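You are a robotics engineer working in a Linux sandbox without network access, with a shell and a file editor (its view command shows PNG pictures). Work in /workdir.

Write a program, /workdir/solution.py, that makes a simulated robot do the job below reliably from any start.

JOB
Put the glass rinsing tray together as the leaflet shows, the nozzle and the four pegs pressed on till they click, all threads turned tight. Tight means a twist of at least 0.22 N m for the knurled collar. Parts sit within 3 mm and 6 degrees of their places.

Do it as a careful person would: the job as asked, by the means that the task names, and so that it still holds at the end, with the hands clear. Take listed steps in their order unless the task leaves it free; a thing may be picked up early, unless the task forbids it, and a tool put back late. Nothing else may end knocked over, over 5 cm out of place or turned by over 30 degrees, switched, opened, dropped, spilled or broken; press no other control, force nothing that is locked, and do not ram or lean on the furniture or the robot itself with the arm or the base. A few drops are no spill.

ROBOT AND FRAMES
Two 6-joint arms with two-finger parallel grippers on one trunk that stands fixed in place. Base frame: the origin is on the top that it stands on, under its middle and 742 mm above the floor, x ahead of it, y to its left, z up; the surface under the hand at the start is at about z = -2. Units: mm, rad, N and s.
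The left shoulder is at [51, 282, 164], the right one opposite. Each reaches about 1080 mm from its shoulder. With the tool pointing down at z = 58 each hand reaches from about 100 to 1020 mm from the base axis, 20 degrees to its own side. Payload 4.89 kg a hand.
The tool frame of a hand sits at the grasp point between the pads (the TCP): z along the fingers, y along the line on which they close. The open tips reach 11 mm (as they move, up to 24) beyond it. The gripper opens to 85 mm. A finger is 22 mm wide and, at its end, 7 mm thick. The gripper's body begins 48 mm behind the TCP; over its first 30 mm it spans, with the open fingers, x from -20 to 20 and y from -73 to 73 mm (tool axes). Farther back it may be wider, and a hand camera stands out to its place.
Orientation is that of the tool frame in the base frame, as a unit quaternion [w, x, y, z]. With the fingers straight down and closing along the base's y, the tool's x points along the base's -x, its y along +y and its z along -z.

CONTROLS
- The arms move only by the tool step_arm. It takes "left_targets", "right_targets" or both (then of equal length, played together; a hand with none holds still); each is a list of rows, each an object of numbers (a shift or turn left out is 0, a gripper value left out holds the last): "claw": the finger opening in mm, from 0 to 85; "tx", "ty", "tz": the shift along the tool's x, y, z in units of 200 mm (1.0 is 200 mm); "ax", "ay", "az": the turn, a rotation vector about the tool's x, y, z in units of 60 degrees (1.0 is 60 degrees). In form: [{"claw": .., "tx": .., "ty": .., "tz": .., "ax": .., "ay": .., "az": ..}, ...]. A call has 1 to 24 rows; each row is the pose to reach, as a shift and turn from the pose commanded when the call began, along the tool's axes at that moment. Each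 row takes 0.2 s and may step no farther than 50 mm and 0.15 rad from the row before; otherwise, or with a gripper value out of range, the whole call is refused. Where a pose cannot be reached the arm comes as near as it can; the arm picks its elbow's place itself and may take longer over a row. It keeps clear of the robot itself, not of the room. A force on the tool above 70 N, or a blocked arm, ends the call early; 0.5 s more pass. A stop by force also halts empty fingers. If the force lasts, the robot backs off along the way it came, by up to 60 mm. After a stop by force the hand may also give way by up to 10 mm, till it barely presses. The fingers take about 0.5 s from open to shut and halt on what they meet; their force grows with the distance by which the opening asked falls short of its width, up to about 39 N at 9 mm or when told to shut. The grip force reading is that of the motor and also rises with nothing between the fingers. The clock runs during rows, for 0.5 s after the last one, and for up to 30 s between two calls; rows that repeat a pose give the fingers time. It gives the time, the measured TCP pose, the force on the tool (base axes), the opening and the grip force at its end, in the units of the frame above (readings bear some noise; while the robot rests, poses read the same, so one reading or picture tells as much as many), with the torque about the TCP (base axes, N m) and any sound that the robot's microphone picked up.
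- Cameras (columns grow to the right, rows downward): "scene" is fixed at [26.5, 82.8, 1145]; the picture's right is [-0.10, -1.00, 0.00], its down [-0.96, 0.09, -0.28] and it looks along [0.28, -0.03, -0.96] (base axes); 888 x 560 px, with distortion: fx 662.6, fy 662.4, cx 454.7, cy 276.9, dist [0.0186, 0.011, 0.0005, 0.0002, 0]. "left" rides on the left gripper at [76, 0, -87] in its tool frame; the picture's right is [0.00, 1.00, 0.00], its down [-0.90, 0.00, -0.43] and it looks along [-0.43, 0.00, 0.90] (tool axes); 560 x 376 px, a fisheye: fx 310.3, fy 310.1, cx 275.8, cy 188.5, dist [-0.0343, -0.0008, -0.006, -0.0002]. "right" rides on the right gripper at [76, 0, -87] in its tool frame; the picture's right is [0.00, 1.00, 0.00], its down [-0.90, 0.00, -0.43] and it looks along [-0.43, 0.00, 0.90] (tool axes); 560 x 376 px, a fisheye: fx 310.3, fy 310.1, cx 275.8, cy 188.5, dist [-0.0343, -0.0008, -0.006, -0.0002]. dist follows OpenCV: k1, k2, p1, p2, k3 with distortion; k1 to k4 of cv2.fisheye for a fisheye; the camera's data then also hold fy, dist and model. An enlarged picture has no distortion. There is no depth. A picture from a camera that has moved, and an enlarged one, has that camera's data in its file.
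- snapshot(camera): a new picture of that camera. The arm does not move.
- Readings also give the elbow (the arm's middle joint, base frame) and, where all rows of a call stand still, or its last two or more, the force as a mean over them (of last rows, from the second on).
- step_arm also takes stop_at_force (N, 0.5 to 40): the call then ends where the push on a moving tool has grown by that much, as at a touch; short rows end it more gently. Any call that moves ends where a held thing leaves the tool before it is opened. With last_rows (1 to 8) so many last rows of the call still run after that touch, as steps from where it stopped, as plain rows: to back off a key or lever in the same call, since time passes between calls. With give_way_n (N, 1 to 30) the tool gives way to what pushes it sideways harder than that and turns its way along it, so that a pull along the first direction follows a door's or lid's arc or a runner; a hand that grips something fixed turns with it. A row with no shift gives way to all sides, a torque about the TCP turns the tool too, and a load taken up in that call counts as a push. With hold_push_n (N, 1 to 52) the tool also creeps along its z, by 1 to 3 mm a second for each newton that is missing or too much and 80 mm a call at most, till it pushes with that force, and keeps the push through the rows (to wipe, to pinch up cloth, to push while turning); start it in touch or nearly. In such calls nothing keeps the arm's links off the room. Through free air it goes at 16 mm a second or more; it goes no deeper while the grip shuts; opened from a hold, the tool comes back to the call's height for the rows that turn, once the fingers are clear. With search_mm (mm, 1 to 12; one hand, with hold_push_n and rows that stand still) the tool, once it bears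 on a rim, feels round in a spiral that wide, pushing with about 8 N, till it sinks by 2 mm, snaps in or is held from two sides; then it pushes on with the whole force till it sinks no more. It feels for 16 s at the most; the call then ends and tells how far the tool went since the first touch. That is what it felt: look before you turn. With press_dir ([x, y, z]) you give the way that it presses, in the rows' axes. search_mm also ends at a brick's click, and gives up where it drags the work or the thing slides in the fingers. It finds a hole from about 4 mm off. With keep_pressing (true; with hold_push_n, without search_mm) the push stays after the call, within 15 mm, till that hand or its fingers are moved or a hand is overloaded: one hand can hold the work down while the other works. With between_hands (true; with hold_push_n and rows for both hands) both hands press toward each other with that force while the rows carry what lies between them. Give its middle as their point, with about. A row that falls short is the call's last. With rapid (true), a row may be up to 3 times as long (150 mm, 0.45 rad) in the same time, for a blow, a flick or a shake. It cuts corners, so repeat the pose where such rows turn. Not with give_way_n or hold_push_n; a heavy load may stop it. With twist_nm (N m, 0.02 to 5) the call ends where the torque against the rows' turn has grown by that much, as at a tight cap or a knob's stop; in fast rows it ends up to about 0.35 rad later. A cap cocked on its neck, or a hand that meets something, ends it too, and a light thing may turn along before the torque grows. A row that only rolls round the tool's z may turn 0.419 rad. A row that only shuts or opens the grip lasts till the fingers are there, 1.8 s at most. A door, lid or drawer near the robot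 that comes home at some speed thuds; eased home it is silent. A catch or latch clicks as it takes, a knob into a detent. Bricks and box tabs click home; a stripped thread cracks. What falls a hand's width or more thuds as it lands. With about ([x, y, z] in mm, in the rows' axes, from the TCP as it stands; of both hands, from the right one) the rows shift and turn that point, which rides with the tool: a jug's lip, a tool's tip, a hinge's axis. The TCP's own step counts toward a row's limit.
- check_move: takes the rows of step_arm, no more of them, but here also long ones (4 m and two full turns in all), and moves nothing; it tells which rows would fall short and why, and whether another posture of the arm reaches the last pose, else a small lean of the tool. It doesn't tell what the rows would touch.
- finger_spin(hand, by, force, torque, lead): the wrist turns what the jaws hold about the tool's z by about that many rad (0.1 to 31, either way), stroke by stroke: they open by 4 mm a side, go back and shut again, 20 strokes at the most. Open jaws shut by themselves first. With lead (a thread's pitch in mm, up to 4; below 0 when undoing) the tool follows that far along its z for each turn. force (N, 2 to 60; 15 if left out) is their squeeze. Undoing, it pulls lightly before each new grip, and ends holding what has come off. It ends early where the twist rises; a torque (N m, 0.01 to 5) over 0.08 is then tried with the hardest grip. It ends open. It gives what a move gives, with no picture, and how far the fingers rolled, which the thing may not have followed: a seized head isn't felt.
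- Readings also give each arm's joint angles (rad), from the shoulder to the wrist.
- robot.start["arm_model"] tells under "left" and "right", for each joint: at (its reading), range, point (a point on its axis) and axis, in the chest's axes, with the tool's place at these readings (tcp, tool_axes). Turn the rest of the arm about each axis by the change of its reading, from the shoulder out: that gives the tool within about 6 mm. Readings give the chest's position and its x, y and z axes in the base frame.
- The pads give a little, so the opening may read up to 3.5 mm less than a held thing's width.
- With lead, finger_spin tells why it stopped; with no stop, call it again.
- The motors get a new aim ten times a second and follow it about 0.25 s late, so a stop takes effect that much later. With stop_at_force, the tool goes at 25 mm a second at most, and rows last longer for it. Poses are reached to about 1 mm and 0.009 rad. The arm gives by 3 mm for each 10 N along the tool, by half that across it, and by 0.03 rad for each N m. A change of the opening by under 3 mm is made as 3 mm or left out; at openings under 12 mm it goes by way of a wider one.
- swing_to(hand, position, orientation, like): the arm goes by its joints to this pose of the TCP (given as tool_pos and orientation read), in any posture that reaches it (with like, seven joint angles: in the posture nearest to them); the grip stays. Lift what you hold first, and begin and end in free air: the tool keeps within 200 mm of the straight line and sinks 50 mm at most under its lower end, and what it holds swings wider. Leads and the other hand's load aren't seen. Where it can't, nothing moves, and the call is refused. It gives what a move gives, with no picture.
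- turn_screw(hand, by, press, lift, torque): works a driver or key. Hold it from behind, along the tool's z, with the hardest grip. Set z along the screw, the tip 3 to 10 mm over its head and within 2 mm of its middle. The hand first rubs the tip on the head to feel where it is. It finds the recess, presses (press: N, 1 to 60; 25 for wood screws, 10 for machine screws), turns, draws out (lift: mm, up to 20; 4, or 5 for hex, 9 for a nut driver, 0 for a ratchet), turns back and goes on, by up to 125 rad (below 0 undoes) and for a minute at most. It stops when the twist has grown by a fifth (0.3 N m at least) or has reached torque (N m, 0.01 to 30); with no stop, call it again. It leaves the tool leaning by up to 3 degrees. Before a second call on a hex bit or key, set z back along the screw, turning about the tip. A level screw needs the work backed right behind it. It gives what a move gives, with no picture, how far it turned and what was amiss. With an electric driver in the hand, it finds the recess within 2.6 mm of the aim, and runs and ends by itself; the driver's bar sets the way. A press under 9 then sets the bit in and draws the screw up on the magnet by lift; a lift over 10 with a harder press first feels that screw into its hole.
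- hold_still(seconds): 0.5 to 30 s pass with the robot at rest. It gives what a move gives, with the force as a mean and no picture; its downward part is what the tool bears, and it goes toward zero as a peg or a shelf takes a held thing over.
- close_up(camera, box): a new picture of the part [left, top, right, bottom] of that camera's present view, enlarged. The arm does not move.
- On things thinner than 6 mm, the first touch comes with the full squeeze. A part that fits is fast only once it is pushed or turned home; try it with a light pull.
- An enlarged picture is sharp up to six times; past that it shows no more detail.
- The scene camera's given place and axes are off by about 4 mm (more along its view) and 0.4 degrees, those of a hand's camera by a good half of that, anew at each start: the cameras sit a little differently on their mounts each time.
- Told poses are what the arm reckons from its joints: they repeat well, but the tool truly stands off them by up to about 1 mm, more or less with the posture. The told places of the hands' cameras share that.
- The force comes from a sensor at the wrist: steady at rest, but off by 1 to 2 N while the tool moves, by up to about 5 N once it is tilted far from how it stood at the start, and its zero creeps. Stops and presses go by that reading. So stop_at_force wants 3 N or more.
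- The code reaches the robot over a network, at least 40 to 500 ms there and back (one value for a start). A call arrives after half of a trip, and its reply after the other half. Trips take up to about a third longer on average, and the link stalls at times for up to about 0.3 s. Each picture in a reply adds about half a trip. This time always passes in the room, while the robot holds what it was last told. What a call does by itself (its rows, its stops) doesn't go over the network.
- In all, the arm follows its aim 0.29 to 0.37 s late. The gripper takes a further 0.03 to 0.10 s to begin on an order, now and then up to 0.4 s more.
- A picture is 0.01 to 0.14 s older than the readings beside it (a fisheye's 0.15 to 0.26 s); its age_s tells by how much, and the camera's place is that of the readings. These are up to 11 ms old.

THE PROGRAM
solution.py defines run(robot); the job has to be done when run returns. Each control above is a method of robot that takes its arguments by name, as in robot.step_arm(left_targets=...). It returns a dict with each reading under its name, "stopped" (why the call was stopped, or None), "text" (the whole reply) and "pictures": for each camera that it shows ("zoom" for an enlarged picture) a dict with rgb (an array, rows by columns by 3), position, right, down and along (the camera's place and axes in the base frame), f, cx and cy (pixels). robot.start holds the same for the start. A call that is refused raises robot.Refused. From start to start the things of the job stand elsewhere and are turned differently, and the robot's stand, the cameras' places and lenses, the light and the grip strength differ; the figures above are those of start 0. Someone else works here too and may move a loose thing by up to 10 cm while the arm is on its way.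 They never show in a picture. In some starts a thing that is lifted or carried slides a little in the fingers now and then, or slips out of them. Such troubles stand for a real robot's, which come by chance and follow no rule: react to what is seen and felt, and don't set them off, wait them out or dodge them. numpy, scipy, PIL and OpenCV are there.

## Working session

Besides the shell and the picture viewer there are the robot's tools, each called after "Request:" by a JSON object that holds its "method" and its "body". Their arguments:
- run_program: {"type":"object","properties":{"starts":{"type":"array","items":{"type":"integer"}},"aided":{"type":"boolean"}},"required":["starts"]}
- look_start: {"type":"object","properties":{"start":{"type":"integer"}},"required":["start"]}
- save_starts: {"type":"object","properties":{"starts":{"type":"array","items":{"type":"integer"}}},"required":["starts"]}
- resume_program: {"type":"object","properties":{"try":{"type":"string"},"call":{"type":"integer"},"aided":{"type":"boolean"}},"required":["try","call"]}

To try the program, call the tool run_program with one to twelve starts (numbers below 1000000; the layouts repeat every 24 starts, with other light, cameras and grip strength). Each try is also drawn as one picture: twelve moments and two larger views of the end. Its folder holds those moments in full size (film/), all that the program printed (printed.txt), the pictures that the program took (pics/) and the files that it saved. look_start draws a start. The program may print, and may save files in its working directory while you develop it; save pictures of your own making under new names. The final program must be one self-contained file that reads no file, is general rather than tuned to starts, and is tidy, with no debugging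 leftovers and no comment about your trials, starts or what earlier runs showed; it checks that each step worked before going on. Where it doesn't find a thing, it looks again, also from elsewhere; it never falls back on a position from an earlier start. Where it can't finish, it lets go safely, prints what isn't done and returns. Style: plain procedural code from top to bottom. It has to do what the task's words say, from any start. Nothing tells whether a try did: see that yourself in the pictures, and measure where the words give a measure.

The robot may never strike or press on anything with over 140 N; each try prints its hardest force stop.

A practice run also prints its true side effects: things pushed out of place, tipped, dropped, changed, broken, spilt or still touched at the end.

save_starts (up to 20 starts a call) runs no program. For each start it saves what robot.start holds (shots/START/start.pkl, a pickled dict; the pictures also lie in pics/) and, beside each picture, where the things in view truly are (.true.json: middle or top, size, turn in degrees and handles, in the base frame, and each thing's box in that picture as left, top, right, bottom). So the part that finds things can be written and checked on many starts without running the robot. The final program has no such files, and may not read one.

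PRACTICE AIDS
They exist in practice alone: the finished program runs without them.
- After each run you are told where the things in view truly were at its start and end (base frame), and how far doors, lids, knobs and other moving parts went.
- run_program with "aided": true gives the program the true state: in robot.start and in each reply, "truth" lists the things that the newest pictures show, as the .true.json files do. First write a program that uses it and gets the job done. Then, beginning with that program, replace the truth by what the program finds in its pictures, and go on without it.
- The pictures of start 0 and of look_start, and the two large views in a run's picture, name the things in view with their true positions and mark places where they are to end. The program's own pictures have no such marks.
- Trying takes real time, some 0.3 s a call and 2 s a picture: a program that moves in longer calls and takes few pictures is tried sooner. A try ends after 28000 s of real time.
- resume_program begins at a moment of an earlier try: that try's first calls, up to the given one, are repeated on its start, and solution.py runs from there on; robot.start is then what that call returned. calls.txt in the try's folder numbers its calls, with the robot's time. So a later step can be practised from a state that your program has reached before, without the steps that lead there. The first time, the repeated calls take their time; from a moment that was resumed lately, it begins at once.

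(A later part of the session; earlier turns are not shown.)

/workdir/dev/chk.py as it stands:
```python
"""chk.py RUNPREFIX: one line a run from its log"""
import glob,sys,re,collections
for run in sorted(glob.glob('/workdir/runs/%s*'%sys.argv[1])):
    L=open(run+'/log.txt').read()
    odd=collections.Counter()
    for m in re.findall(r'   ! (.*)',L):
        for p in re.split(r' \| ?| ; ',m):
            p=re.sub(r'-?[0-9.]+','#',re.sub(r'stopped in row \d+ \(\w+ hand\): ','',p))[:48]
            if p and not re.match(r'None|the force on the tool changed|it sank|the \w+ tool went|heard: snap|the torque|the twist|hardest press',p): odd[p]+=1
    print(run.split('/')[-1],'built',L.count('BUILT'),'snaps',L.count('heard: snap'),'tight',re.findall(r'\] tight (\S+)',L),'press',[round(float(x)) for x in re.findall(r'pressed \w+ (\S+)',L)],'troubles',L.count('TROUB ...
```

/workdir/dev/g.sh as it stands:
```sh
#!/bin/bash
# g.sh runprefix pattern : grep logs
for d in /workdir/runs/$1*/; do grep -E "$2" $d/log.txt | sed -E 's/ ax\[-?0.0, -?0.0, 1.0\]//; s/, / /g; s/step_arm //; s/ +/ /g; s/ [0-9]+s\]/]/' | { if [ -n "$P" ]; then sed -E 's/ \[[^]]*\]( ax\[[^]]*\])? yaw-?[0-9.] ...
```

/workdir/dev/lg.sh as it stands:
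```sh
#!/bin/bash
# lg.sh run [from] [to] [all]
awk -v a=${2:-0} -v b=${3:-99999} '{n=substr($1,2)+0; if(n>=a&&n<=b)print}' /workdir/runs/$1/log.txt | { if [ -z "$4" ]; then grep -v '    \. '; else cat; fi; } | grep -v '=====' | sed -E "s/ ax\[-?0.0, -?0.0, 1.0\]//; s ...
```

Request:
{"method": "run_program", "body": {"starts": [114,101,98,111,116,133], "aided": true}}

```text
start 114: the program ran to its end; ended at 1759 s after 819 calls; force stops 0; side effects: none; picture: runs/027_start114/film.png
truly, at the start (base frame, mm): rinser pan middle [258.0, 149.0, 26.0], turned 78.0 degrees; drain strainer middle [426.0, 281.0, 9.0], turned 124.0 degrees; valve stem middle [397.0, -227.0, 41.0], turned -112.0 degrees; red seal middle [581.0, -106.0, 3.0], turned -148.0 degrees; black rinser star middle [176.0, -153.0, 5.0], turned -175.0 degrees; drip grid middle [493.0, 522.0, 21.0], turned -174.0 degrees; drip grid middle [270.0, 582.0, 21.0], turned 80.0 degrees; knurled collar middle [450.0, -26.0, 11.0], turned -180.0 degrees; spray nozzle middle [362.0, 394.0, 9.0], turned 74.0 degrees; blue glass peg middle [498.0, -271.0, 8.0], turned 176.0 degrees; blue glass peg middle [349.0, -143.0, 8.0], turned 167.0 degrees; blue glass peg middle [428.0, -145.0, 8.0], turned -105.0 degrees; blue glass peg middle [233.0, -254.0, 8.0], turned -104.0 degrees; leaflet middle [585.0, 188.0, 131.0], turned -85.0 degrees; stem holder middle [397.0, -227.0, 9.0], turned -112.0 degrees
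truly, at the end (base frame, mm): rinser pan middle [257.0, 148.0, 26.0], turned 78.0 degrees; drain strainer middle [254.0, 133.0, 21.0], turned 98.0 degrees; valve stem middle [275.0, 243.0, 47.0], turned -66.0 degrees; red seal middle [276.0, 242.0, 37.0], turned -121.0 degrees; black rinser star middle [276.0, 243.0, 64.0], turned -158.0 degrees; drip grid middle [493.0, 522.0, 21.0], turned -174.0 degrees; drip grid middle [270.0, 582.0, 21.0], turned 80.0 degrees; knurled collar middle [276.0, 242.0, 34.0], turned 138.0 degrees; spray nozzle middle [237.0, 254.0, 21.0], turned 81.0 degrees; blue glass peg middle [498.0, -271.0, 8.0], turned 176.0 degrees; blue glass peg middle [349.0, -143.0, 8.0], turned 167.0 degrees; blue glass peg middle [428.0, -145.0, 8.0], turned -105.0 degrees; blue glass peg middle [233.0, -254.0, 8.0], turned -104.0 degrees
At the seal: the seal is no longer where it was
At the nozzle: the nozzle has slipped
At the nozzle: the nozzle does not go home
At the nozzle: the nozzle is not on its seat
At the nozzle: no hand can bring the nozzle
At the nozzle: no hand can bring the nozzle
At the nozzle: the nozzle was not found
At the nozzle: no hand can bring the nozzle
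At the nozzle: no hand can bring the nozzle
Not done: nozzle, grid, grid, peg, peg, peg, peg

start 101: the program ran to its end; ended at 1351 s after 761 calls; force stops 0; side effects: none; picture: runs/027_start101/film.png
truly, at the start (base frame, mm): rinser pan middle [258.0, 49.0, 27.0], turned -15.0 degrees; drain strainer middle [470.0, 115.0, 10.0], turned -15.0 degrees; valve stem middle [410.0, -438.0, 42.0], turned -100.0 degrees; red seal middle [169.0, -109.0, 4.0], turned 139.0 degrees; black rinser star middle [349.0, -184.0, 7.0], turned 25.0 degrees; drip grid middle [310.0, 251.0, 23.0], turned -81.0 degrees; drip grid middle [315.0, 421.0, 23.0], turned 41.0 degrees; knurled collar middle [542.0, -283.0, 12.0], turned -84.0 degrees; spray nozzle middle [449.0, 386.0, 10.0], turned 165.0 degrees; blue glass peg middle [360.0, -313.0, 10.0], turned 42.0 degrees; blue glass peg middle [225.0, -237.0, 10.0], turned 32.0 degrees; blue glass peg middle [470.0, -283.0, 10.0], turned -137.0 degrees; blue glass peg middle [520.0, -412.0, 10.0], turned 22.0 degrees; leaflet middle [618.0, -9.0, 132.0], turned -88.0 degrees; stem holder middle [410.0, -438.0, 11.0], turned -100.0 degrees
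truly, at the end (base frame, mm): rinser pan middle [258.0, 49.0, 27.0], turned -15.0 degrees; drain strainer middle [243.0, 52.0, 22.0], turned -46.0 degrees; valve stem middle [350.0, 24.0, 48.0], turned -32.0 degrees; red seal middle [350.0, 24.0, 38.0], turned 153.0 degrees; black rinser star middle [350.0, 24.0, 66.0], turned 46.0 degrees; drip grid middle [154.0, 77.0, 35.0], turned 164.0 degrees; drip grid middle [244.0, 52.0, 35.0], turned -15.0 degrees; knurled collar middle [350.0, 24.0, 36.0], turned 3.0 degrees; spray nozzle middle [351.0, 23.0, 84.0], turned 91.0 degrees; blue glass peg middle [166.0, 124.0, 75.0], turned 180.0 degrees; blue glass peg middle [256.0, 99.0, 75.0], turned -90.0 degrees; blue glass peg middle [231.0, 7.0, 75.0], turned 135.0 degrees; blue glass peg middle [141.0, 31.0, 75.0], turned -136.0 degrees
At the collar: the collar has slipped
At the collar: the collar is no longer where it was
At the nozzle: the nozzle has slipped
The tray is put together.

start 98: the program ran to its end; ended at 1688 s after 878 calls; force stops 0; side effects: none; picture: runs/027_start98/film.png
truly, at the start (base frame, mm): rinser pan middle [248.0, -12.0, 21.0], turned -85.0 degrees; drain strainer middle [428.0, 396.0, 4.0], turned 109.0 degrees; red seal middle [49.0, -99.0, -2.0], turned -94.0 degrees; black rinser star middle [213.0, -277.0, 1.0], turned 167.0 degrees; drip grid middle [260.0, 239.0, 17.0], turned -106.0 degrees; drip grid middle [268.0, 423.0, 17.0], turned 54.0 degrees; knurled collar middle [301.0, -382.0, 6.0], turned 37.0 degrees; spray nozzle middle [380.0, -62.0, 4.0], turned 88.0 degrees; blue glass peg middle [494.0, -369.0, 4.0], turned -173.0 degrees; blue glass peg middle [468.0, -258.0, 4.0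], turned 123.0 degrees; blue glass peg middle [438.0, -473.0, 4.0], turned 170.0 degrees; blue glass peg middle [369.0, -245.0, 4.0], turned -95.0 degrees; leaflet middle [532.0, 63.0, 126.0], turned -74.0 degrees
truly, at the end (base frame, mm): rinser pan middle [247.0, -12.0, 21.0], turned -85.0 degrees; drain strainer middle [246.0, 4.0, 16.0], turned 42.0 degrees; black rinser star middle [255.0, -108.0, 60.0], turned 153.0 degrees; drip grid middle [238.0, 96.0, 29.0], turned -85.0 degrees; drip grid middle [246.0, 3.0, 29.0], turned -86.0 degrees; knurled collar middle [255.0, -108.0, 30.0], turned 38.0 degrees; spray nozzle middle [255.0, -108.0, 78.0], turned -170.0 degrees; blue glass peg middle [190.0, 91.0, 69.0], turned -103.0 degrees; blue glass peg middle [198.0, -1.0, 69.0], turned -100.0 degrees; blue glass peg middle [286.0, 100.0, 69.0], turned -129.0 degrees; blue glass peg middle [293.0, 7.0, 70.0], turned -111.0 degrees
At the nozzle: the nozzle has slipped
At the nozzle: the nozzle has slipped
At the peg: the peg does not go home
The tray is put together.

start 111: the program ran to its end; ended at 2053 s after 841 calls; force stops 0; side effects: none; picture: runs/027_start111/film.png
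truly, at the start (base frame, mm): rinser pan middle [192.0, 141.0, 23.0], turned 0.0 degrees; drain strainer middle [149.0, 327.0, 6.0], turned 41.0 degrees; valve stem middle [330.0, -285.0, 38.0], turned -126.0 degrees; red seal middle [449.0, -423.0, 0.0], turned 78.0 degrees; black rinser star middle [139.0, -149.0, 2.0], turned 4.0 degrees; drip grid middle [293.0, 285.0, 18.0], turned -92.0 degrees; drip grid middle [321.0, 472.0, 18.0], turned 8.0 degrees; knurled collar middle [203.0, -347.0, 8.0], turned -152.0 degrees; spray nozzle middle [419.0, 387.0, 6.0], turned -44.0 degrees; blue glass peg middle [483.0, -311.0, 5.0], turned -8.0 degrees; blue glass peg middle [178.0, -244.0, 5.0], turned -86.0 degrees; blue glass peg middle [256.0, -84.0, 5.0], turned -99.0 degrees; blue glass peg middle [405.0, 72.0, 5.0], turned 112.0 degrees; leaflet middle [561.0, 83.0, 128.0], turned -92.0 degrees; stem holder middle [330.0, -285.0, 6.0], turned -126.0 degrees
truly, at the end (base frame, mm): rinser pan middle [192.0, 140.0, 23.0], turned 0.0 degrees; drain strainer middle [177.0, 140.0, 18.0], turned 42.0 degrees; valve stem middle [289.0, 140.0, 44.0], turned -60.0 degrees; red seal middle [288.0, 139.0, 34.0], turned 160.0 degrees; black rinser star middle [289.0, 141.0, 61.0], turned -10.0 degrees; drip grid middle [293.0, 285.0, 18.0], turned -92.0 degrees; drip grid middle [321.0, 472.0, 18.0], turned 8.0 degrees; knurled collar middle [288.0, 139.0, 31.0], turned -127.0 degrees; spray nozzle middle [327.0, 147.0, 18.0], turned -111.0 degrees; blue glass peg middle [483.0, -311.0, 5.0], turned -8.0 degrees; blue glass peg middle [178.0, -244.0, 5.0], turned -86.0 degrees; blue glass peg middle [256.0, -84.0, 5.0], turned -99.0 degrees; blue glass peg middle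 [405.0, 72.0, 5.0], turned 112.0 degrees
At the strainer: the strainer is no longer where it was
At the nozzle: the arm stopped on its way: None
At the nozzle: no hand can bring the nozzle
At the nozzle: no hand can bring the nozzle
At the nozzle: no hand can bring the nozzle
At the nozzle: no hand can bring the nozzle
At the nozzle: the nozzle was not found
At the nozzle: no hand can bring the nozzle
At the nozzle: no hand can bring the nozzle
Not done: nozzle, grid, grid, peg, peg, peg, peg

start 116: the program ran to its end; ended at 1381 s after 775 calls; force stops 0; side effects: none; picture: runs/027_start116/film.png
truly, at the start (base frame, mm): rinser pan middle [168.0, -65.0, 21.0], turned -87.0 degrees; drain strainer middle [309.0, 32.0, 4.0], turned -171.0 degrees; valve stem middle [361.0, -323.0, 36.0], turned -85.0 degrees; red seal middle [285.0, -295.0, -2.0], turned 95.0 degrees; black rinser star middle [470.0, -228.0, 1.0], turned -84.0 degrees; drip grid middle [81.0, 191.0, 17.0], turned 68.0 degrees; drip grid middle [312.0, 461.0, 17.0], turned 99.0 degrees; knurled collar middle [484.0, -402.0, 6.0], turned -65.0 degrees; spray nozzle middle [202.0, 204.0, 4.0], turned 12.0 degrees; blue glass peg middle [340.0, -76.0, 4.0], turned 22.0 degrees; blue glass peg middle [210.0, -486.0, 4.0], turned -162.0 degrees; blue glass peg middle [112.0, -308.0, 4.0], turned 178.0 degrees; blue glass peg middle [248.0, -368.0, 4.0], turned 160.0 degrees; leaflet middle [508.0, 88.0, 126.0], turned -84.0 degrees; stem holder middle [361.0, -323.0, 5.0], turned -85.0 degrees
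truly, at the end (base frame, mm): rinser pan middle [168.0, -67.0, 21.0], turned -88.0 degrees; drain strainer middle [166.0, -52.0, 16.0], turned 177.0 degrees; valve stem middle [171.0, -164.0, 42.0], turned -43.0 degrees; red seal middle [172.0, -164.0, 32.0], turned 126.0 degrees; black rinser star middle [171.0, -164.0, 60.0], turned -27.0 degrees; drip grid middle [166.0, -51.0, 29.0], turned -88.0 degrees; drip grid middle [163.0, 42.0, 29.0], turned 92.0 degrees; knurled collar middle [171.0, -163.0, 30.0], turned -17.0 degrees; spray nozzle middle [171.0, -164.0, 78.0], turned 10.0 degrees; blue glass peg middle [115.0, 39.0, 69.0], turned -88.0 degrees; blue glass peg middle [119.0, -54.0, 69.0], turned -86.0 degrees; blue glass peg middle [214.0, -51.0, 70.0], turned -108.0 degrees; blue glass peg middle [211.0, 43.0, 69.0], turned -103.0 degrees
At the nozzle: the nozzle has slipped
The tray is put together.

start 133: the program ran to its end; ended at 1260 s after 699 calls; force stops 0; side effects: none; picture: runs/027_start133/film.png
truly, at the start (base frame, mm): rinser pan middle [159.0, 187.0, 27.0], turned 1.0 degrees; drain strainer middle [510.0, 338.0, 10.0], turned -14.0 degrees; valve stem middle [422.0, -338.0, 42.0], turned -114.0 degrees; red seal middle [131.0, -25.0, 4.0], turned -150.0 degrees; black rinser star middle [181.0, -257.0, 7.0], turned -41.0 degrees; drip grid middle [417.0, 159.0, 23.0], turned -13.0 degrees; drip grid middle [326.0, 435.0, 23.0], turned 82.0 degrees; knurled collar middle [620.0, -283.0, 12.0], turned 146.0 degrees; spray nozzle middle [526.0, 279.0, 10.0], turned -24.0 degrees; blue glass peg middle [389.0, -388.0, 10.0], turned -179.0 degrees; blue glass peg middle [331.0, -299.0, 10.0],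 turned 140.0 degrees; blue glass peg middle [461.0, -216.0, 10.0], turned -7.0 degrees; blue glass peg middle [531.0, -104.0, 11.0], turned 97.0 degrees; leaflet middle [644.0, 39.0, 132.0], turned -83.0 degrees; stem holder middle [422.0, -338.0, 11.0], turned -114.0 degrees
truly, at the end (base frame, mm): rinser pan middle [159.0, 187.0, 27.0], turned 1.0 degrees; drain strainer middle [144.0, 186.0, 22.0], turned -58.0 degrees; black rinser star middle [255.0, 188.0, 66.0], turned 2.0 degrees; drip grid middle [51.0, 185.0, 35.0], turned 0.0 degrees; drip grid middle [144.0, 187.0, 35.0], turned 0.0 degrees; knurled collar middle [255.0, 188.0, 36.0], turned -158.0 degrees; spray nozzle middle [255.0, 187.0, 84.0], turned -13.0 degrees; blue glass peg middle [143.0, 235.0, 75.0], turned 178.0 degrees; blue glass peg middle [52.0, 137.0, 75.0], turned -119.0 degrees; blue glass peg middle [145.0, 139.0, 75.0], turned -161.0 degrees; blue glass peg middle [51.0, 233.0, 76.0], turned 90.0 degrees
The tray is put together.
```

```bash
cd /workdir && python3 dev/chk.py 027; W=170 dev/g.sh 027_start114 'nozzle' | sed -n 3,42p; W=170 dev/g.sh 027_start111 'nozzle' | sed -n 5,16p
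```

```text
027_start101 built 12 snaps 5 tight ['0.34'] press [25, 22, 25, 26, 24, 23] troubles 3 drops 1 {'the held thing left the tool; the commanded pose': 1}
027_start111 built 5 snaps 0 tight ['0.34'] press [22] troubles 9 drops 1 {'the held thing left the tool; the commanded pose': 1}
027_start114 built 5 snaps 0 tight ['0.44'] press [26, 52] troubles 9 drops 1 {}
027_start116 built 12 snaps 5 tight ['0.36'] press [24, 25, 24, 24, 26, 26] troubles 1 drops 1 {}
027_start133 built 12 snaps 5 tight ['0.41'] press [24, 24, 23, 24, 23, 25] troubles 0 drops 0 {}
027_start98 built 12 snaps 5 tight ['0.41'] press [23, 24, 22, 23, 22, 53, 23] troubles 3 drops 1 {'the held thing left the tool; the commanded pose': 1}
114 [399 v77] plan nozzle 3.59 left [-0.6 -0.25 0.9 0.65 1.57 0.0] [0.0 0.0 26.89] ax[0.0 0.0 -1.0] yaw60.0 18 36.0
114 [408 v79] confirm nozzle [361.43 393.18 -1.74] yaw139.8 0.9 moved [-0.18 0.23 0.0] ERR [-0.6 -0.8 -0.2] tilt 0 yaw 74.0
114 [412 v80] confirm nozzle [361.48 393.55 -1.74] yaw139.8 0.92 moved [0.05 0.37 0.0] ERR [-0.5 -0.4 -0.2] tilt 0 yaw 74.0
114 [417 v80] TEST DROP nozzle [361.95 393.79 48.16] ax[-0.002 -0.0 1.0] yaw139.8
114 [417 v80] TROUBLE nozzle the nozzle has slipped
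114 [434 v84] examined nozzle [395.91 405.11 8.76] 3 [0 F 0.64 180 F 0.63 90 F 0.38]
114 [434 v84] found nozzle [396.4 404.27 -1.74] yaw156.2 0.64 F ERR [0.4 -0.7 -0.2] tilt 180 yaw 108.0
114 [434 v84] plan nozzle 3.54 left [-0.6 -0.25 0.9 0.65 1.57 0.0] [0.0 0.0 26.89] ax[0.0 0.0 -1.0] yaw45.0 18 36.0
114 [441 v86] confirm nozzle [394.65 406.25 -1.74] yaw156.2 0.54 moved [-1.75 1.98 0.0] ERR [-1.3 1.3 -0.2] tilt 180 yaw 108.0
114 [445 v87] confirm nozzle [397.71 405.96 -1.74] yaw156.2 0.56 moved [3.06 -0.29 0.0] ERR [1.7 1.0 -0.2] tilt 180 yaw 108.0
114 [454 v89] held nozzle [275.39 241.65 107.86] ax[-0.002 0.0 1.0] yaw123.7 0.54 ERR [1.4 -0.4 0.4] tilt 180 yaw 75.0
114 [456 v89] lowered nozzle [96.29 -0.94 84.2]
114 [457 v89] felt nozzle [96.26 -2.26 84.4]
114 [463 v91] held nozzle [275.63 241.46 109.16] yaw123.4 0.48 ERR [1.6 -0.5 -0.3] tilt 180 yaw 75.0
114 [465 v91] lowered nozzle [96.27 -0.68 83.1]
114 [466 v91] felt nozzle [96.37 -1.62 83.2]
114 [488 v92] pressed nozzle 52.5 [0.02 -0.2 11.11] F [0.0 0.0 0.0]
114 [489 v92] TROUBLE nozzle the nozzle does not go home
114 [497 v93] TROUBLE nozzle the nozzle is not on its seat
114 [515 v97] examined nozzle [237.71 239.59 61.51] 3 [90 T 0.45 0 T 0.17 180 T 0.17 30 T 0.15]
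114 [532 v101] examined nozzle [236.54 251.99 29.22] 3 [90 T 0.22 30 T 0.16 180 T 0.09 0 T 0.08]
114 [553 v105] examined nozzle [238.67 251.38 59.19] 3 [90 T 0.38 60 T 0.3 180 T 0.11 30 T 0.11]
114 [634 v130] examined nozzle [245.76 242.16 59.08] 3 [0 T 0.55 180 T 0.32 90 T 0.3 120 T 0.17]
114 [634 v130] found nozzle [236.99 254.31 10.42] ax[-0.014 -0.001 1.0] yaw65.1 0.55 T ERR [-0.2 0.3 -0.1] tilt 0 yaw 81.0
114 [634 v130] plan nozzle inf
114 [634 v130] plan nozzle inf
114 [634 v130] plan nozzle inf
114 [634 v130] plan nozzle inf
114 [634 v130] TROUBLE nozzle no hand can bring the nozzle
114 [649 v134] examined nozzle [240.84 226.93 66.89] 3 [0 T 0.58 90 T 0.51 120 T 0.28 60 T 0.22]
114 [649 v134] found nozzle [236.91 253.97 9.91] ax[-0.011 0.007 1.0] yaw67.1 0.58 T ERR [-0.2 0.0 -0.6] tilt 0 yaw 81.0
114 [649 v134] plan nozzle inf
114 [649 v134] plan nozzle inf
114 [649 v134] plan nozzle inf
114 [649 v134] plan nozzle inf
114 [649 v134] TROUBLE nozzle no hand can bring the nozzle
114 [667 v138] examined nozzle [234.3 253.13 26.35] 3 [0 T 0.48 180 T 0.4 90 T 0.32 60 T 0.24]
114 [682 v142] examined nozzle [240.75 256.74 48.41] 3 [0 T 0.44 90 T 0.35 150 T 0.15 60 T 0.07]
114 [703 v146] examined nozzle [238.79 253.17 48.14] 3 [90 T 0.3 60 T 0.17 120 T 0.11 0 T -0.08]
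114 [783 v171] examined nozzle [247.14 242.66 59.68] 3 [90 T 0.36 0 T 0.26 120 T 0.21 60 T 0.19]
111 [398 v80] confirm nozzle [419.54 386.84 -4.39] yaw142.0 0.9 moved [-0.09 -0.69 0.0] ERR [0.5 -0.2 0.1] tilt 0 yaw -44.0
111 [404 v80] TEST DROP nozzle [289.65 140.27 107.81] ax[0.004 0.004 1.0] yaw89.9
111 [404 v80] TROUBLE nozzle the arm stopped on its way: None
111 [421 v84] examined nozzle [311.17 152.63 74.67] 3 [90 T 0.47 180 T 0.28 60 T 0.27 120 T 0.26]
111 [440 v88] examined nozzle [326.76 147.01 57.23] 3 [90 T 0.55 180 T 0.49 0 T 0.38 120 T 0.26]
111 [440 v88] found nozzle [336.21 151.48 45.66] ax[-0.982 -0.188 -0.003] yaw98.2 0.55 T ERR [-1.1 2.5 27.6] tilt 180 yaw -111.0
111 [440 v88] plan nozzle inf
111 [440 v88] plan nozzle inf
111 [440 v88] plan nozzle inf
111 [440 v88] plan nozzle inf
111 [440 v88] plan nozzle inf
111 [440 v88] plan nozzle inf
```

```bash
cd /workdir && n=$(grep 'does not go home' runs/027_start98/log.txt | sed -E 's/\[([0-9]+).*/\1/'); W=120 dev/lg.sh 027_start98 $((n-32)) $((n+22)) a
```

```text
[828 v150] held peg [293.92 7.24 75.72] ax[-0.005 -0.005 1.0] yaw154.8 0.58 ERR [0.7 0.1 0.2] tilt 1 yaw -115.0
[828 v150] slid peg [293.44 7.66 75.13] ax[0.006 -0.016 1.0] yaw154.8 0.77 [0.61 -0.17 -0.58] [-0.33 -0.87 -0.0] ERR [0.
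[829 v150] . right 1 [308.7 0.9 89.9] F [-0.2 0.2 2.2] w 24.0 42.6
[830 v150] . right 17 g5 [308.8 0.6 68.1] F [0.5 0.8 0.5] w 24.0 42.5
[830 v150] ! stopped in row 13 right hand: touch
[830 v150] lowered peg [-15.09 47.98 45.56]
[831 v150] . right 3 [308.8 0.7 69.0] F [0.3 0.4 0.9] w 35.5 0.1
[832 v150] . right 7 [308.7 0.4 168.6] F [0.0 1.1 0.9] w 35.5 0.1
[833 v150] . right 3 [308.7 0.4 168.7] F [0.1 1.2 0.7] w 0.0 35.1
[834 v150] . right 8 [294.7 7.3 159.2] F [-0.8 1.0 2.4] w 0.0 34.8
[836 v151] confirm pan [247.59 -11.59 -5.36] yaw-85.3 0.81 moved [-0.33 0.54 0.94] ERR [0.6 0.4 1.1] tilt 0 yaw -85.0
[837 v151] . right 1 [293.6 7.3 149.6] F [-0.2 0.4 1.9] w 0.0 34.2
[839 v152] leaning peg [293.99 7.27 40.99] ax[0.172 0.008 0.985] yaw154.4 0.64 ERR [6.1 0.6 1.0] tilt 0 yaw -115.0
[840 v152] . right 1 [305.7 7.4 149.5] F [-0.8 0.6 1.5] w 0.0 34.7
[841 v152] . right 11 g4 [306.3 8.1 134.2] F [0.0 0.0 2.8] w 0.0 32.7
[841 v152] ! stopped in row 9 right hand: touch
[842 v152] . right 1 [294.9 7.3 133.7] F [0.5 1.0 4.1] w 0.0 33.3
[843 v152] . right 1 [293.9 7.4 133.2] F [0.6 0.6 7.9] w 0.0 32.8
[844 v152] . right 1 [293.8 7.8 133.0] F [-0.8 1.4 13.5] w 0.0 32.7
[845 v152] . right 1 [294.5 7.8 133.1] F [-1.6 0.4 18.4] w 0.0 33.1
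[846 v152] . right 1 [294.4 7.7 133.0] F [-1.4 0.2 22.9] w 0.0 33.0
[847 v152] . right 1 [294.1 7.7 132.8] F [-1.7 1.0 25.0] w 0.0 33.2
[848 v152] . right 1 [294.3 7.4 132.5] F [-2.8 1.4 30.3] w 0.0 33.0
[849 v152] . right 1 [294.5 7.6 131.8] F [-2.0 0.5 33.2] w 0.0 32.7
[850 v152] . right 1 [294.2 6.9 131.7] F [-2.2 1.2 37.4] w 0.0 33.1
[851 v152] . right 1 [294.2 7.9 131.6] F [-2.7 1.2 38.1] w 0.0 32.9
[852 v152] . right 1 [294.1 7.4 131.6] F [-2.4 2.2 42.6] w 0.0 33.3
[853 v152] . right 1 [294.4 7.7 131.4] F [-2.6 2.3 44.8] w 0.0 32.9
[854 v152] . right 1 [294.6 7.5 131.4] F [-2.7 1.8 47.4] w 0.0 32.5
[855 v152] . right 1 [294.8 7.5 131.2] F [-2.9 1.9 49.4] w 0.0 33.0
[856 v152] . right 1 [294.8 7.0 131.1] F [-0.1 1.9 51.6] w 0.0 33.2
[857 v152] . right 1 [294.8 7.6 131.1] F [0.9 1.5 53.5] w 0.0 32.8
[858 v152] . right 1 [294.9 8.0 131.0] F [1.4 2.2 55.2] w 0.0 32.9
[858 v152] pressed peg 53.3 [0.71 0.69 1.13] F [12.02 0.54 -0.0]
[859 v152] . right 6 [289.8 3.0 150.7] F [-0.2 0.3 1.6] w 0.0 34.6
[859 v152] TROUBLE peg the peg does not go home
[860 v152] . right 3 [289.8 3.3 151.5] F [-0.7 0.7 0.9] w 0.0 34.7
[861 v152] . right 2 [294.3 7.3 159.7] F [-1.1 0.4 1.1] w 0.0 34.5
[863 v153] confirm pan [248.02 -11.58 -5.48] yaw-85.3 0.86 moved [0.42 0.02 -0.11] ERR [1.0 0.4 1.0] tilt 0 yaw -85.0
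[864 v153] . right 1 [294.2 7.3 149.2] F [-0.6 0.4 1.8] w 0.0 34.7
[866 v154] leaning peg [295.37 7.46 40.37] ax[-0.037 -0.03 0.999] yaw154.7 0.7 ERR [2.0 0.4 3.8] tilt 4 yaw -111.0
[867 v154] . right 1 [292.6 5.9 149.6] F [0.1 0.3 1.9] w 0.0 34.7
[868 v154] . right 11 g4 [292.9 5.0 132.0] F [-0.6 0.8 2.8] w 0.0 34.4
[868 v154] ! stopped in row 10 right hand: touch
[869 v154] . right 1 [294.5 7.2 131.7] F [-1.1 -0.2 6.0] w 0.0 32.9
[870 v154] . right 1 [295.5 8.3 131.6] F [-1.0 0.6 10.7] w 0.0 32.9
[871 v154] . right 1 [294.4 6.9 130.0] F [-0.9 0.4 11.2] w 0.0 32.5
[871 v154] ! None | heard: snap
[872 v154] . right 1 [295.0 7.6 128.8] F [-0.2 -0.7 13.5] w 0.0 33.0
[873 v154] . right 1 [294.9 7.7 128.7] F [0.2 0.1 18.9] w 0.0 33.0
[874 v154] . right 1 [295.5 7.5 128.7] F [1.2 -0.9 22.8] w 0.0 33.2
[875 v154] . right 1 [295.2 7.1 128.7] F [2.2 -0.3 25.0] w 0.0 33.3
[875 v154] pressed peg 23.2 [0.59 -0.24 -1.06] T [-1.89 -1.98 -0.0]
[876 v154] . right 6 [291.9 6.6 163.5] F [-0.9 0.9 1.4] w 0.0 34.5
[876 v154] BUILT peg [294.61 7.34 34.52] yaw-85.3 ERR [1.6 0.3 0.0] tilt 2 yaw -111.0
[877 v154] . right 20 [475.7 -307.8 487.1] F [-0.4 0.7 1.8] w 0.0 35.4
[878 v154] . right 13 [328.9 -441.2 646.0] F [-0.3 0.7 1.0] w 0.0 34.7
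```

```bash
cd /workdir && ls && wc -l src/*.py && cat src/00*.py src/05*.py src/10*.py 2>/dev/null
```

```text
dev
pics
runs
shots
solution.py
src
start0
v
   63 src/05_debug.py
  191 src/10_shapes.py
  155 src/20_vision.py
  176 src/30_arm.py
  211 src/40_move.py
  143 src/45_find.py
  183 src/48_survey.py
   39 src/50_calibrate.py
  147 src/60_plan.py
  288 src/70_handle.py
   34 src/80_setup.py
  143 src/90_run.py
 1773 total
import pickle as _pk, time as _tm, os as _os  #D
_LOG = {'n': 0, 'v': 0, 't0': _tm.time()}  #D
def _fmt(a):  #D
    import numpy as np  #D
    if isinstance(a, tuple) and len(a) == 2 and getattr(a[1], 'shape', 0) == (3, 3):  #D
        return '%s ax%s yaw%.1f' % (np.round(a[0], 2).tolist(), np.round(a[1][:, 2], 3).tolist(), np.degrees(np.arctan2(a[1][1, 0], a[1][0, 0])))  #D
    if isinstance(a, (np.ndarray, float, np.floating)):  #D
        return str(np.round(a, 2).tolist())  #D
    return str(a)  #D
def log(*a):  #D
    open('log.txt', 'a').write('[%d v%d %ds] ' % (_LOG['n'], _LOG['v'], _tm.time() - _LOG['t0']) + ' '.join(_fmt(x) for x in a) + '\n')  #D
def log_call(job, control, arguments, reply):  #D
    _LOG['n'] += 1  #D
    known = ('clock', 'stop', 'head pan', 'left_', 'right_', 'chest', 'left joints allow', 'right joints allow')  #D
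    extra = [l for l in reply['text'].split('\n') if not l.startswith(known) and 'times; it has' not in l]  #D
    h = arguments.get('hand') or ('left' if 'left_targets' in arguments else 'right' if 'right_targets' in arguments else None)  #D
    if h:  #D
        log('   .', control, h, len(arguments.get(h + '_targets', [])), {k: v for k, v in arguments.items() if 'targets' not in k and k != 'hand'} or '', reply.get(h + '_tool_pos'), 'F', reply.get(h + '_force'), 'T', reply.get(h + '_torque'), 'w', reply.get(h + '_gripper_width'), reply.get(h + '_finger_force'))  #D
    if extra or reply['stopped']:  #D
        log('   !', reply['stopped'], '|', ' ; '.join(extra))  #D
def log_view(job, view):  #D
    _LOG['v'] += 1  #D
    import cv2  #D
    v = dict(view, rgb=cv2.imencode('.jpg', view['rgb'], [cv2.IMWRITE_JPEG_QUALITY, 97, cv2.IMWRITE_JPEG_SAMPLING_FACTOR, cv2.IMWRITE_JPEG_SAMPLING_FACTOR_444])[1], truth=job['now'].get('truth'), n=_LOG['n'], table=job['table'], mount=camera_in_tool(job, view['hand']))  #D
    _pk.dump(v, open('views.pkl', 'ab'))  #D
_NAMES = {'rinser pan': 'pan', 'drain strainer': 'strainer', 'valve stem': 'stem', 'red seal': 'seal', 'black rinser star': 'star', 'drip grid': 'grid', 'knurled collar': 'collar', 'spray nozzle': 'nozzle', 'blue glass peg': 'peg', 'stem holder': 'holder'}  #D
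def log_error(job, what, kind, pose, *more):  #D
    import numpy as np  #D
    m = middle_of(kind, pose)  #D
    T = [t for t in job['now'].get('truth') or [] if _NAMES.get(t['name']) == kind]  #D
    t = min(T, key=lambda t: length(m - t['centre'])) if T else None  #D
    log(what, kind, pose, *more, *(['ERR', np.round(m - t['centre'], 1), 'tilt', t['tilt'], 'yaw', t['yaw']] if t else []))  #D
def log_state(job, name):  #D
    _pk.dump({k: v for k, v in job.items() if k not in ('robot', 'now', 'green')}, open('job_%d.pkl' % _LOG['n'], 'wb'))  #D
    log('=====', name)  #D
_RESUME, _LAST_STEP, _MOST_FAILURES = None, 12, 2  #D
def load_job(robot):  #D
    import glob  #D
    if _RESUME:  #D
        job = _pk.load(open('/workdir/runs/%s/job_%d.pkl' % _RESUME, 'rb'))  #D
        job.update(robot=robot, now=robot.start, failures=0); _LOG['n'] = _RESUME[1]  #D
        return job  #D
import random as _rn  #D
_DROP = {'rows': None, 'p': 0.0, 'kinds': '', 'done': set()}  #D
def arm_drop(job, thing):  #D
    step = sum(t['fast'] for t in job['things'])  #D
    _DROP['rows'] = None  #D
    if step not in _DROP['done'] and (not _DROP['kinds'] or thing['kind'] in _DROP['kinds']):  #D
        _DROP['done'].add(step)  #D
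        if _rn.random() < _DROP['p']:  #D
            _DROP['rows'] = int(2 + _rn.expovariate(1 / 12))  #D
def dropped(job, hand, rows, options):  #D
    thing = carried_by(job, hand)  #D
    if not thing or _DROP['rows'] is None:  #D
        return False  #D
    k = _DROP['rows']  #D
    _DROP['rows'] = k - len(rows) if k >= len(rows) else None  #D
    if k >= len(rows):  #D
        return False  #D
    call(job, 'step_arm', **{hand + '_targets': rows[:k] + [dict(r, claw=thing['width'] + 6.0) for r in rows[k:k + 3]]}, **options)  #D
    set_opening(job, hand, max(thing['width'] - (4 if thing['kind'] == 'seal' else 12), 0))  #D
    log('TEST DROP', thing['kind'], held_pose(job, thing))  #D
    return True  #D
"""Assembles the glass rinsing tray: stem, strainer, seal, collar, star, nozzle, two grids, four pegs.

Lengths are in mm. A pose is a pair (position, axes); a thing's origin is the middle of its foot, z along its axis.
"""
from itertools import combinations, product

import cv2
import numpy as np
from scipy.optimize import least_squares
from scipy.sparse.csgraph import dijkstra
from scipy.spatial.transform import Rotation

X, Y, Z = np.eye(3)
RANDOM = np.random.default_rng(0)


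# ---------------------------------------------------------------- geometry

def turn(vector):
    return Rotation.from_rotvec(vector).as_matrix()


def turn_of(axes):
    return Rotation.from_matrix(axes).as_rotvec()


def length(v):
    return np.sqrt(np.sum(np.square(v), axis=-1))


def unit(v):
    return v / np.maximum(length(v), 1e-9)[..., None]


def heading(v):
    return np.arctan2(v[1], v[0])


def upright(x, y, z, yaw=0.0):
    return np.array([x, y, z], float), turn(Z * yaw)


def tilt_of(pose):
    return np.degrees(np.arccos(np.clip(pose[1][2, 2], -1, 1)))


def is_upright(pose):
    return tilt_of(pose) < 40


def compose(a, b):
    return a[0] + a[1] @ b[0], a[1] @ b[1]


def invert(a):
    return -a[1].T @ a[0], a[1].T


def shifted(pose, shift):
    return pose[0] + shift, pose[1]


def to_base(pose, points):
    return points @ pose[1].T + pose[0]


def to_local(pose, points):
    return (points - pose[0]) @ pose[1]


# ---------------------------------------------------------------- shapes of the things

def block(x, y, z0, z1, half_x=0.0, half_y=0.0, radius=0.0):
    """An upright box whose outline is widened by radius; with no halves it is a cylinder."""
    return [x, y, (z0 + z1) / 2, half_x, half_y, (z1 - z0) / 2, radius]


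def block_distance(points, blocks):
    """Signed distance of each point from the nearest of the blocks."""
    d = np.abs(points[..., None, :] - blocks[:, :3]) - blocks[:, 3:6]
    dx, dy, dz = d[..., 0], d[..., 1], d[..., 2]
    flat = np.hypot(np.maximum(dx, 0), np.maximum(dy, 0)) + np.minimum(np.maximum(dx, dy), 0) - blocks[:, 6]
    return (np.hypot(np.maximum(flat, 0), np.maximum(dz, 0)) + np.minimum(np.maximum(flat, dz), 0)).min(-1)


def gap_to_obstacles(balls, obstacles, far=40.0):
    """The least gap for each row of balls (x, y, z, radius), far at the most. An obstacle is (pose, blocks)."""
    gaps = np.full(balls.shape[:2], float(far))
    for pose, blocks in obstacles:
        local = to_local(pose, balls[..., :3])
        extent = blocks[:, 3:6] + blocks[:, 6:] * [1, 1, 0]
        outside = np.maximum((blocks[:, :3] - extent).min(0) - local, local - (blocks[:, :3] + extent).max(0))
        near = outside.max(-1) - balls[..., 3] < far
        if near.any():
            gaps[near] = np.minimum(gaps[near], block_distance(local[near], blocks) - balls[near][:, 3])
    return gaps.min(1)


def ring(z, radius, x=0.0, y=0.0, count=36):
    """Points of a level circle, each with its tangent."""
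    a = np.linspace(0, 2 * np.pi, count, endpoint=False)
    return np.stack([x + radius * np.cos(a), y + radius * np.sin(a), z + 0 * a, -np.sin(a), np.cos(a), 0 * a], 1)


def line(a, b, count):
    a, b = np.array(a, float), np.array(b, float)
    return np.hstack([np.linspace(a, b, count), np.tile(unit(b - a), (count, 1))])


def rectangle(z, half_x, half_y, corner, count):
    x, y = half_x - corner, half_y - corner
    return np.vstack([line((-x, s * half_y, z), (x, s * half_y, z), count) for s in (-1, 1)]
                     + [line((s * half_x, -y, z), (s * half_x, y, z), count) for s in (-1, 1)])


def flank(z0, r0, z1, r1, count, x=0.0, y=0.0):
    """Sections (x, y, z, radius, slope) of a turned surface, whose outline depends on the view."""
    return np.linspace([x, y, z0, r0, (r1 - r0) / (z1 - z0)], [x, y, z1, r1, (r1 - r0) / (z1 - z0)], count)


def shape(blocks, edges, flanks=()):
    """Blocks stand for a thing's bulk, edges and flanks for its look."""
    corners = np.unique(np.vstack([ring(z + c * half_z, radius, x + a * half_x, y + b * half_y, 16)[:, :3]
                                   for x, y, z, half_x, half_y, half_z, radius in blocks
                                   for a, b, c in product((-1, 1), repeat=3)]), axis=0)
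    height, radius = corners[:, 2].max(), length(corners[:, :2]).max()
    return dict(blocks=np.array(blocks, float), edges=np.vstack(edges), flanks=np.vstack([np.zeros((0, 5)), *flanks]),
                corners=corners, height=height, radius=radius, size=np.hypot(radius, height / 2))


BOSS_X, DRAIN_X, GRID_X, POST_Y = 96.0, -15.0, (-108.0, -15.0), 48.0
POSTS = [(x, y) for x in GRID_X for y in (-POST_Y, POST_Y)]
GRID_HOLES = [(11.0 * i, 11.0 * j) for i in (-3, -2, -1, 1, 2, 3) for j in range(-6, 7) if abs(i) > 1 or abs(j) < 4]

SHAPES = {
    'pan': shape(
        [block(0, 0, -12, 12, 160, 80), block(BOSS_X, 0, 0, 32, radius=15), block(DRAIN_X, 0, 0, 16, radius=20)]
        + [block(0, y, 0, 38, 160, 1.5) for y in (-78.5, 78.5)] + [block(x, 0, 0, 38, 1.5, 80) for x in (-158.5, 158.5)]
        + [block(x, y, 0, 55, radius=4) for x, y in POSTS],
        [ring(34, 14.5, BOSS_X), ring(34, 8, BOSS_X), ring(18, 17, DRAIN_X, count=48), rectangle(38.3, 158, 78, 12, 20)]
        + [ring(55, 1.5, x, y, 12) for x, y in POSTS],
        [flank(42, 4, 50, 4, 5, x, y) for x, y in POSTS]),
    'stem': shape(
        [block(0, 0, 0, 48, radius=6), block(0, 0, 0, 73, radius=4)],
        [ring(73, 2, count=16), ring(49, 5, count=16), ring(48, 6, count=16), ring(0.4, 5.4, count=16)],
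        [flank(3, 6, 47, 6, 18), flank(51, 4, 69, 4, 10)]),
    'holder': shape([block(0, 0, 0, 22, 25, 25)], [rectangle(22, 24.7, 24.7, 2, 12)]),
    'strainer': shape(
        [block(0, 0, 0, 8, radius=15), block(0, 0, 0, 21, radius=6)],
        [ring(8, 15, count=48), ring(8, 6, count=20), ring(20, 6, count=20), ring(21, 5, count=20)],
        [flank(10, 6, 19, 6, 5)]),
    'seal': shape(
        [block(0, 0, 0, 8.3, radius=13)],
        [ring(0.6, 13), ring(8.2, 13), ring(8, 6.7), ring(0.3, 6.7)], [flank(2, 13, 7, 13, 3)]),
    'collar': shape(
        [block(0, 0, 0, 19, radius=21), block(0, 0, 0, 25, radius=20)],
        [ring(25, 19.8, count=72), ring(25, 6.7), ring(19.2, 20.2, count=24), ring(0.4, 20.6, count=48), ring(0, 17.1, count=48)],
        [flank(3, 20.7, 17, 20.7, 4)]),
    'star': shape(
        [block(0, 0, 0, 9, radius=48), block(0, 0, 0, 14, radius=12)],
        [ring(9, 47.3, count=48), ring(9, 41.7, count=48), ring(14, 11.4), ring(14, 4.4, count=24)]),
    'nozzle': shape(
        [block(0, 0, 0, 17, radius=9), block(0, 0, 0, 21, radius=6.5)],
        [ring(21, 6.5), ring(21, 0.7, count=6), ring(0.35, 9), ring(17, 9, count=16), ring(0, 5.8, count=28)],
        [flank(1, 9, 16, 9, 14), flank(17.6, 8.6, 20.4, 6.9, 5)]),
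    'grid': shape(
        [block(0, 0, 0, 28, 44, 74), block(0, 0, 0, 46, 3, 18)],
        [rectangle(28, 44, 74, 3, 16), ring(28, 5, 0, -POST_Y, 24), ring(28, 5, 0, POST_Y, 24)]
        + [ring(28, 2.6, x, y, 6) for x, y in GRID_HOLES]),
    'peg': shape(
        [block(0, 0, 0, 17, radius=12), block(0, 0, 0, 42, radius=9.4), block(0, 0, 0, 65, radius=8),
         block(0, 0, 0, 71, radius=5.5)],
        [ring(0.6, 12), ring(16.4, 12), ring(69, 5.5, count=20)],
        [flank(2, 12, 15, 12, 8), flank(19, 10.4, 62, 7.9, 22), flank(65, 7.3, 68, 5.9, 3)]),
}


def middle_of(kind, pose):
    return to_base(pose, Z * SHAPES[kind]['height'] / 2)


def lowest_of(kind, up):
    """How far the thing's lowest point lies above its origin, given the way up in its own frame."""
    return (SHAPES[kind]['corners'] @ up).min()


def resting(kind, x, y, z, yaw, tilt):
    """The pose of a thing that rests with its middle over the point, its axis tilted by so many degrees toward yaw."""
    axes = turn(Z * yaw) @ turn(Y * np.radians(tilt))
    return np.r_[(x, y) - axes[:2, 2] * SHAPES[kind]['height'] / 2, z - lowest_of(kind, axes[2])], axes
```

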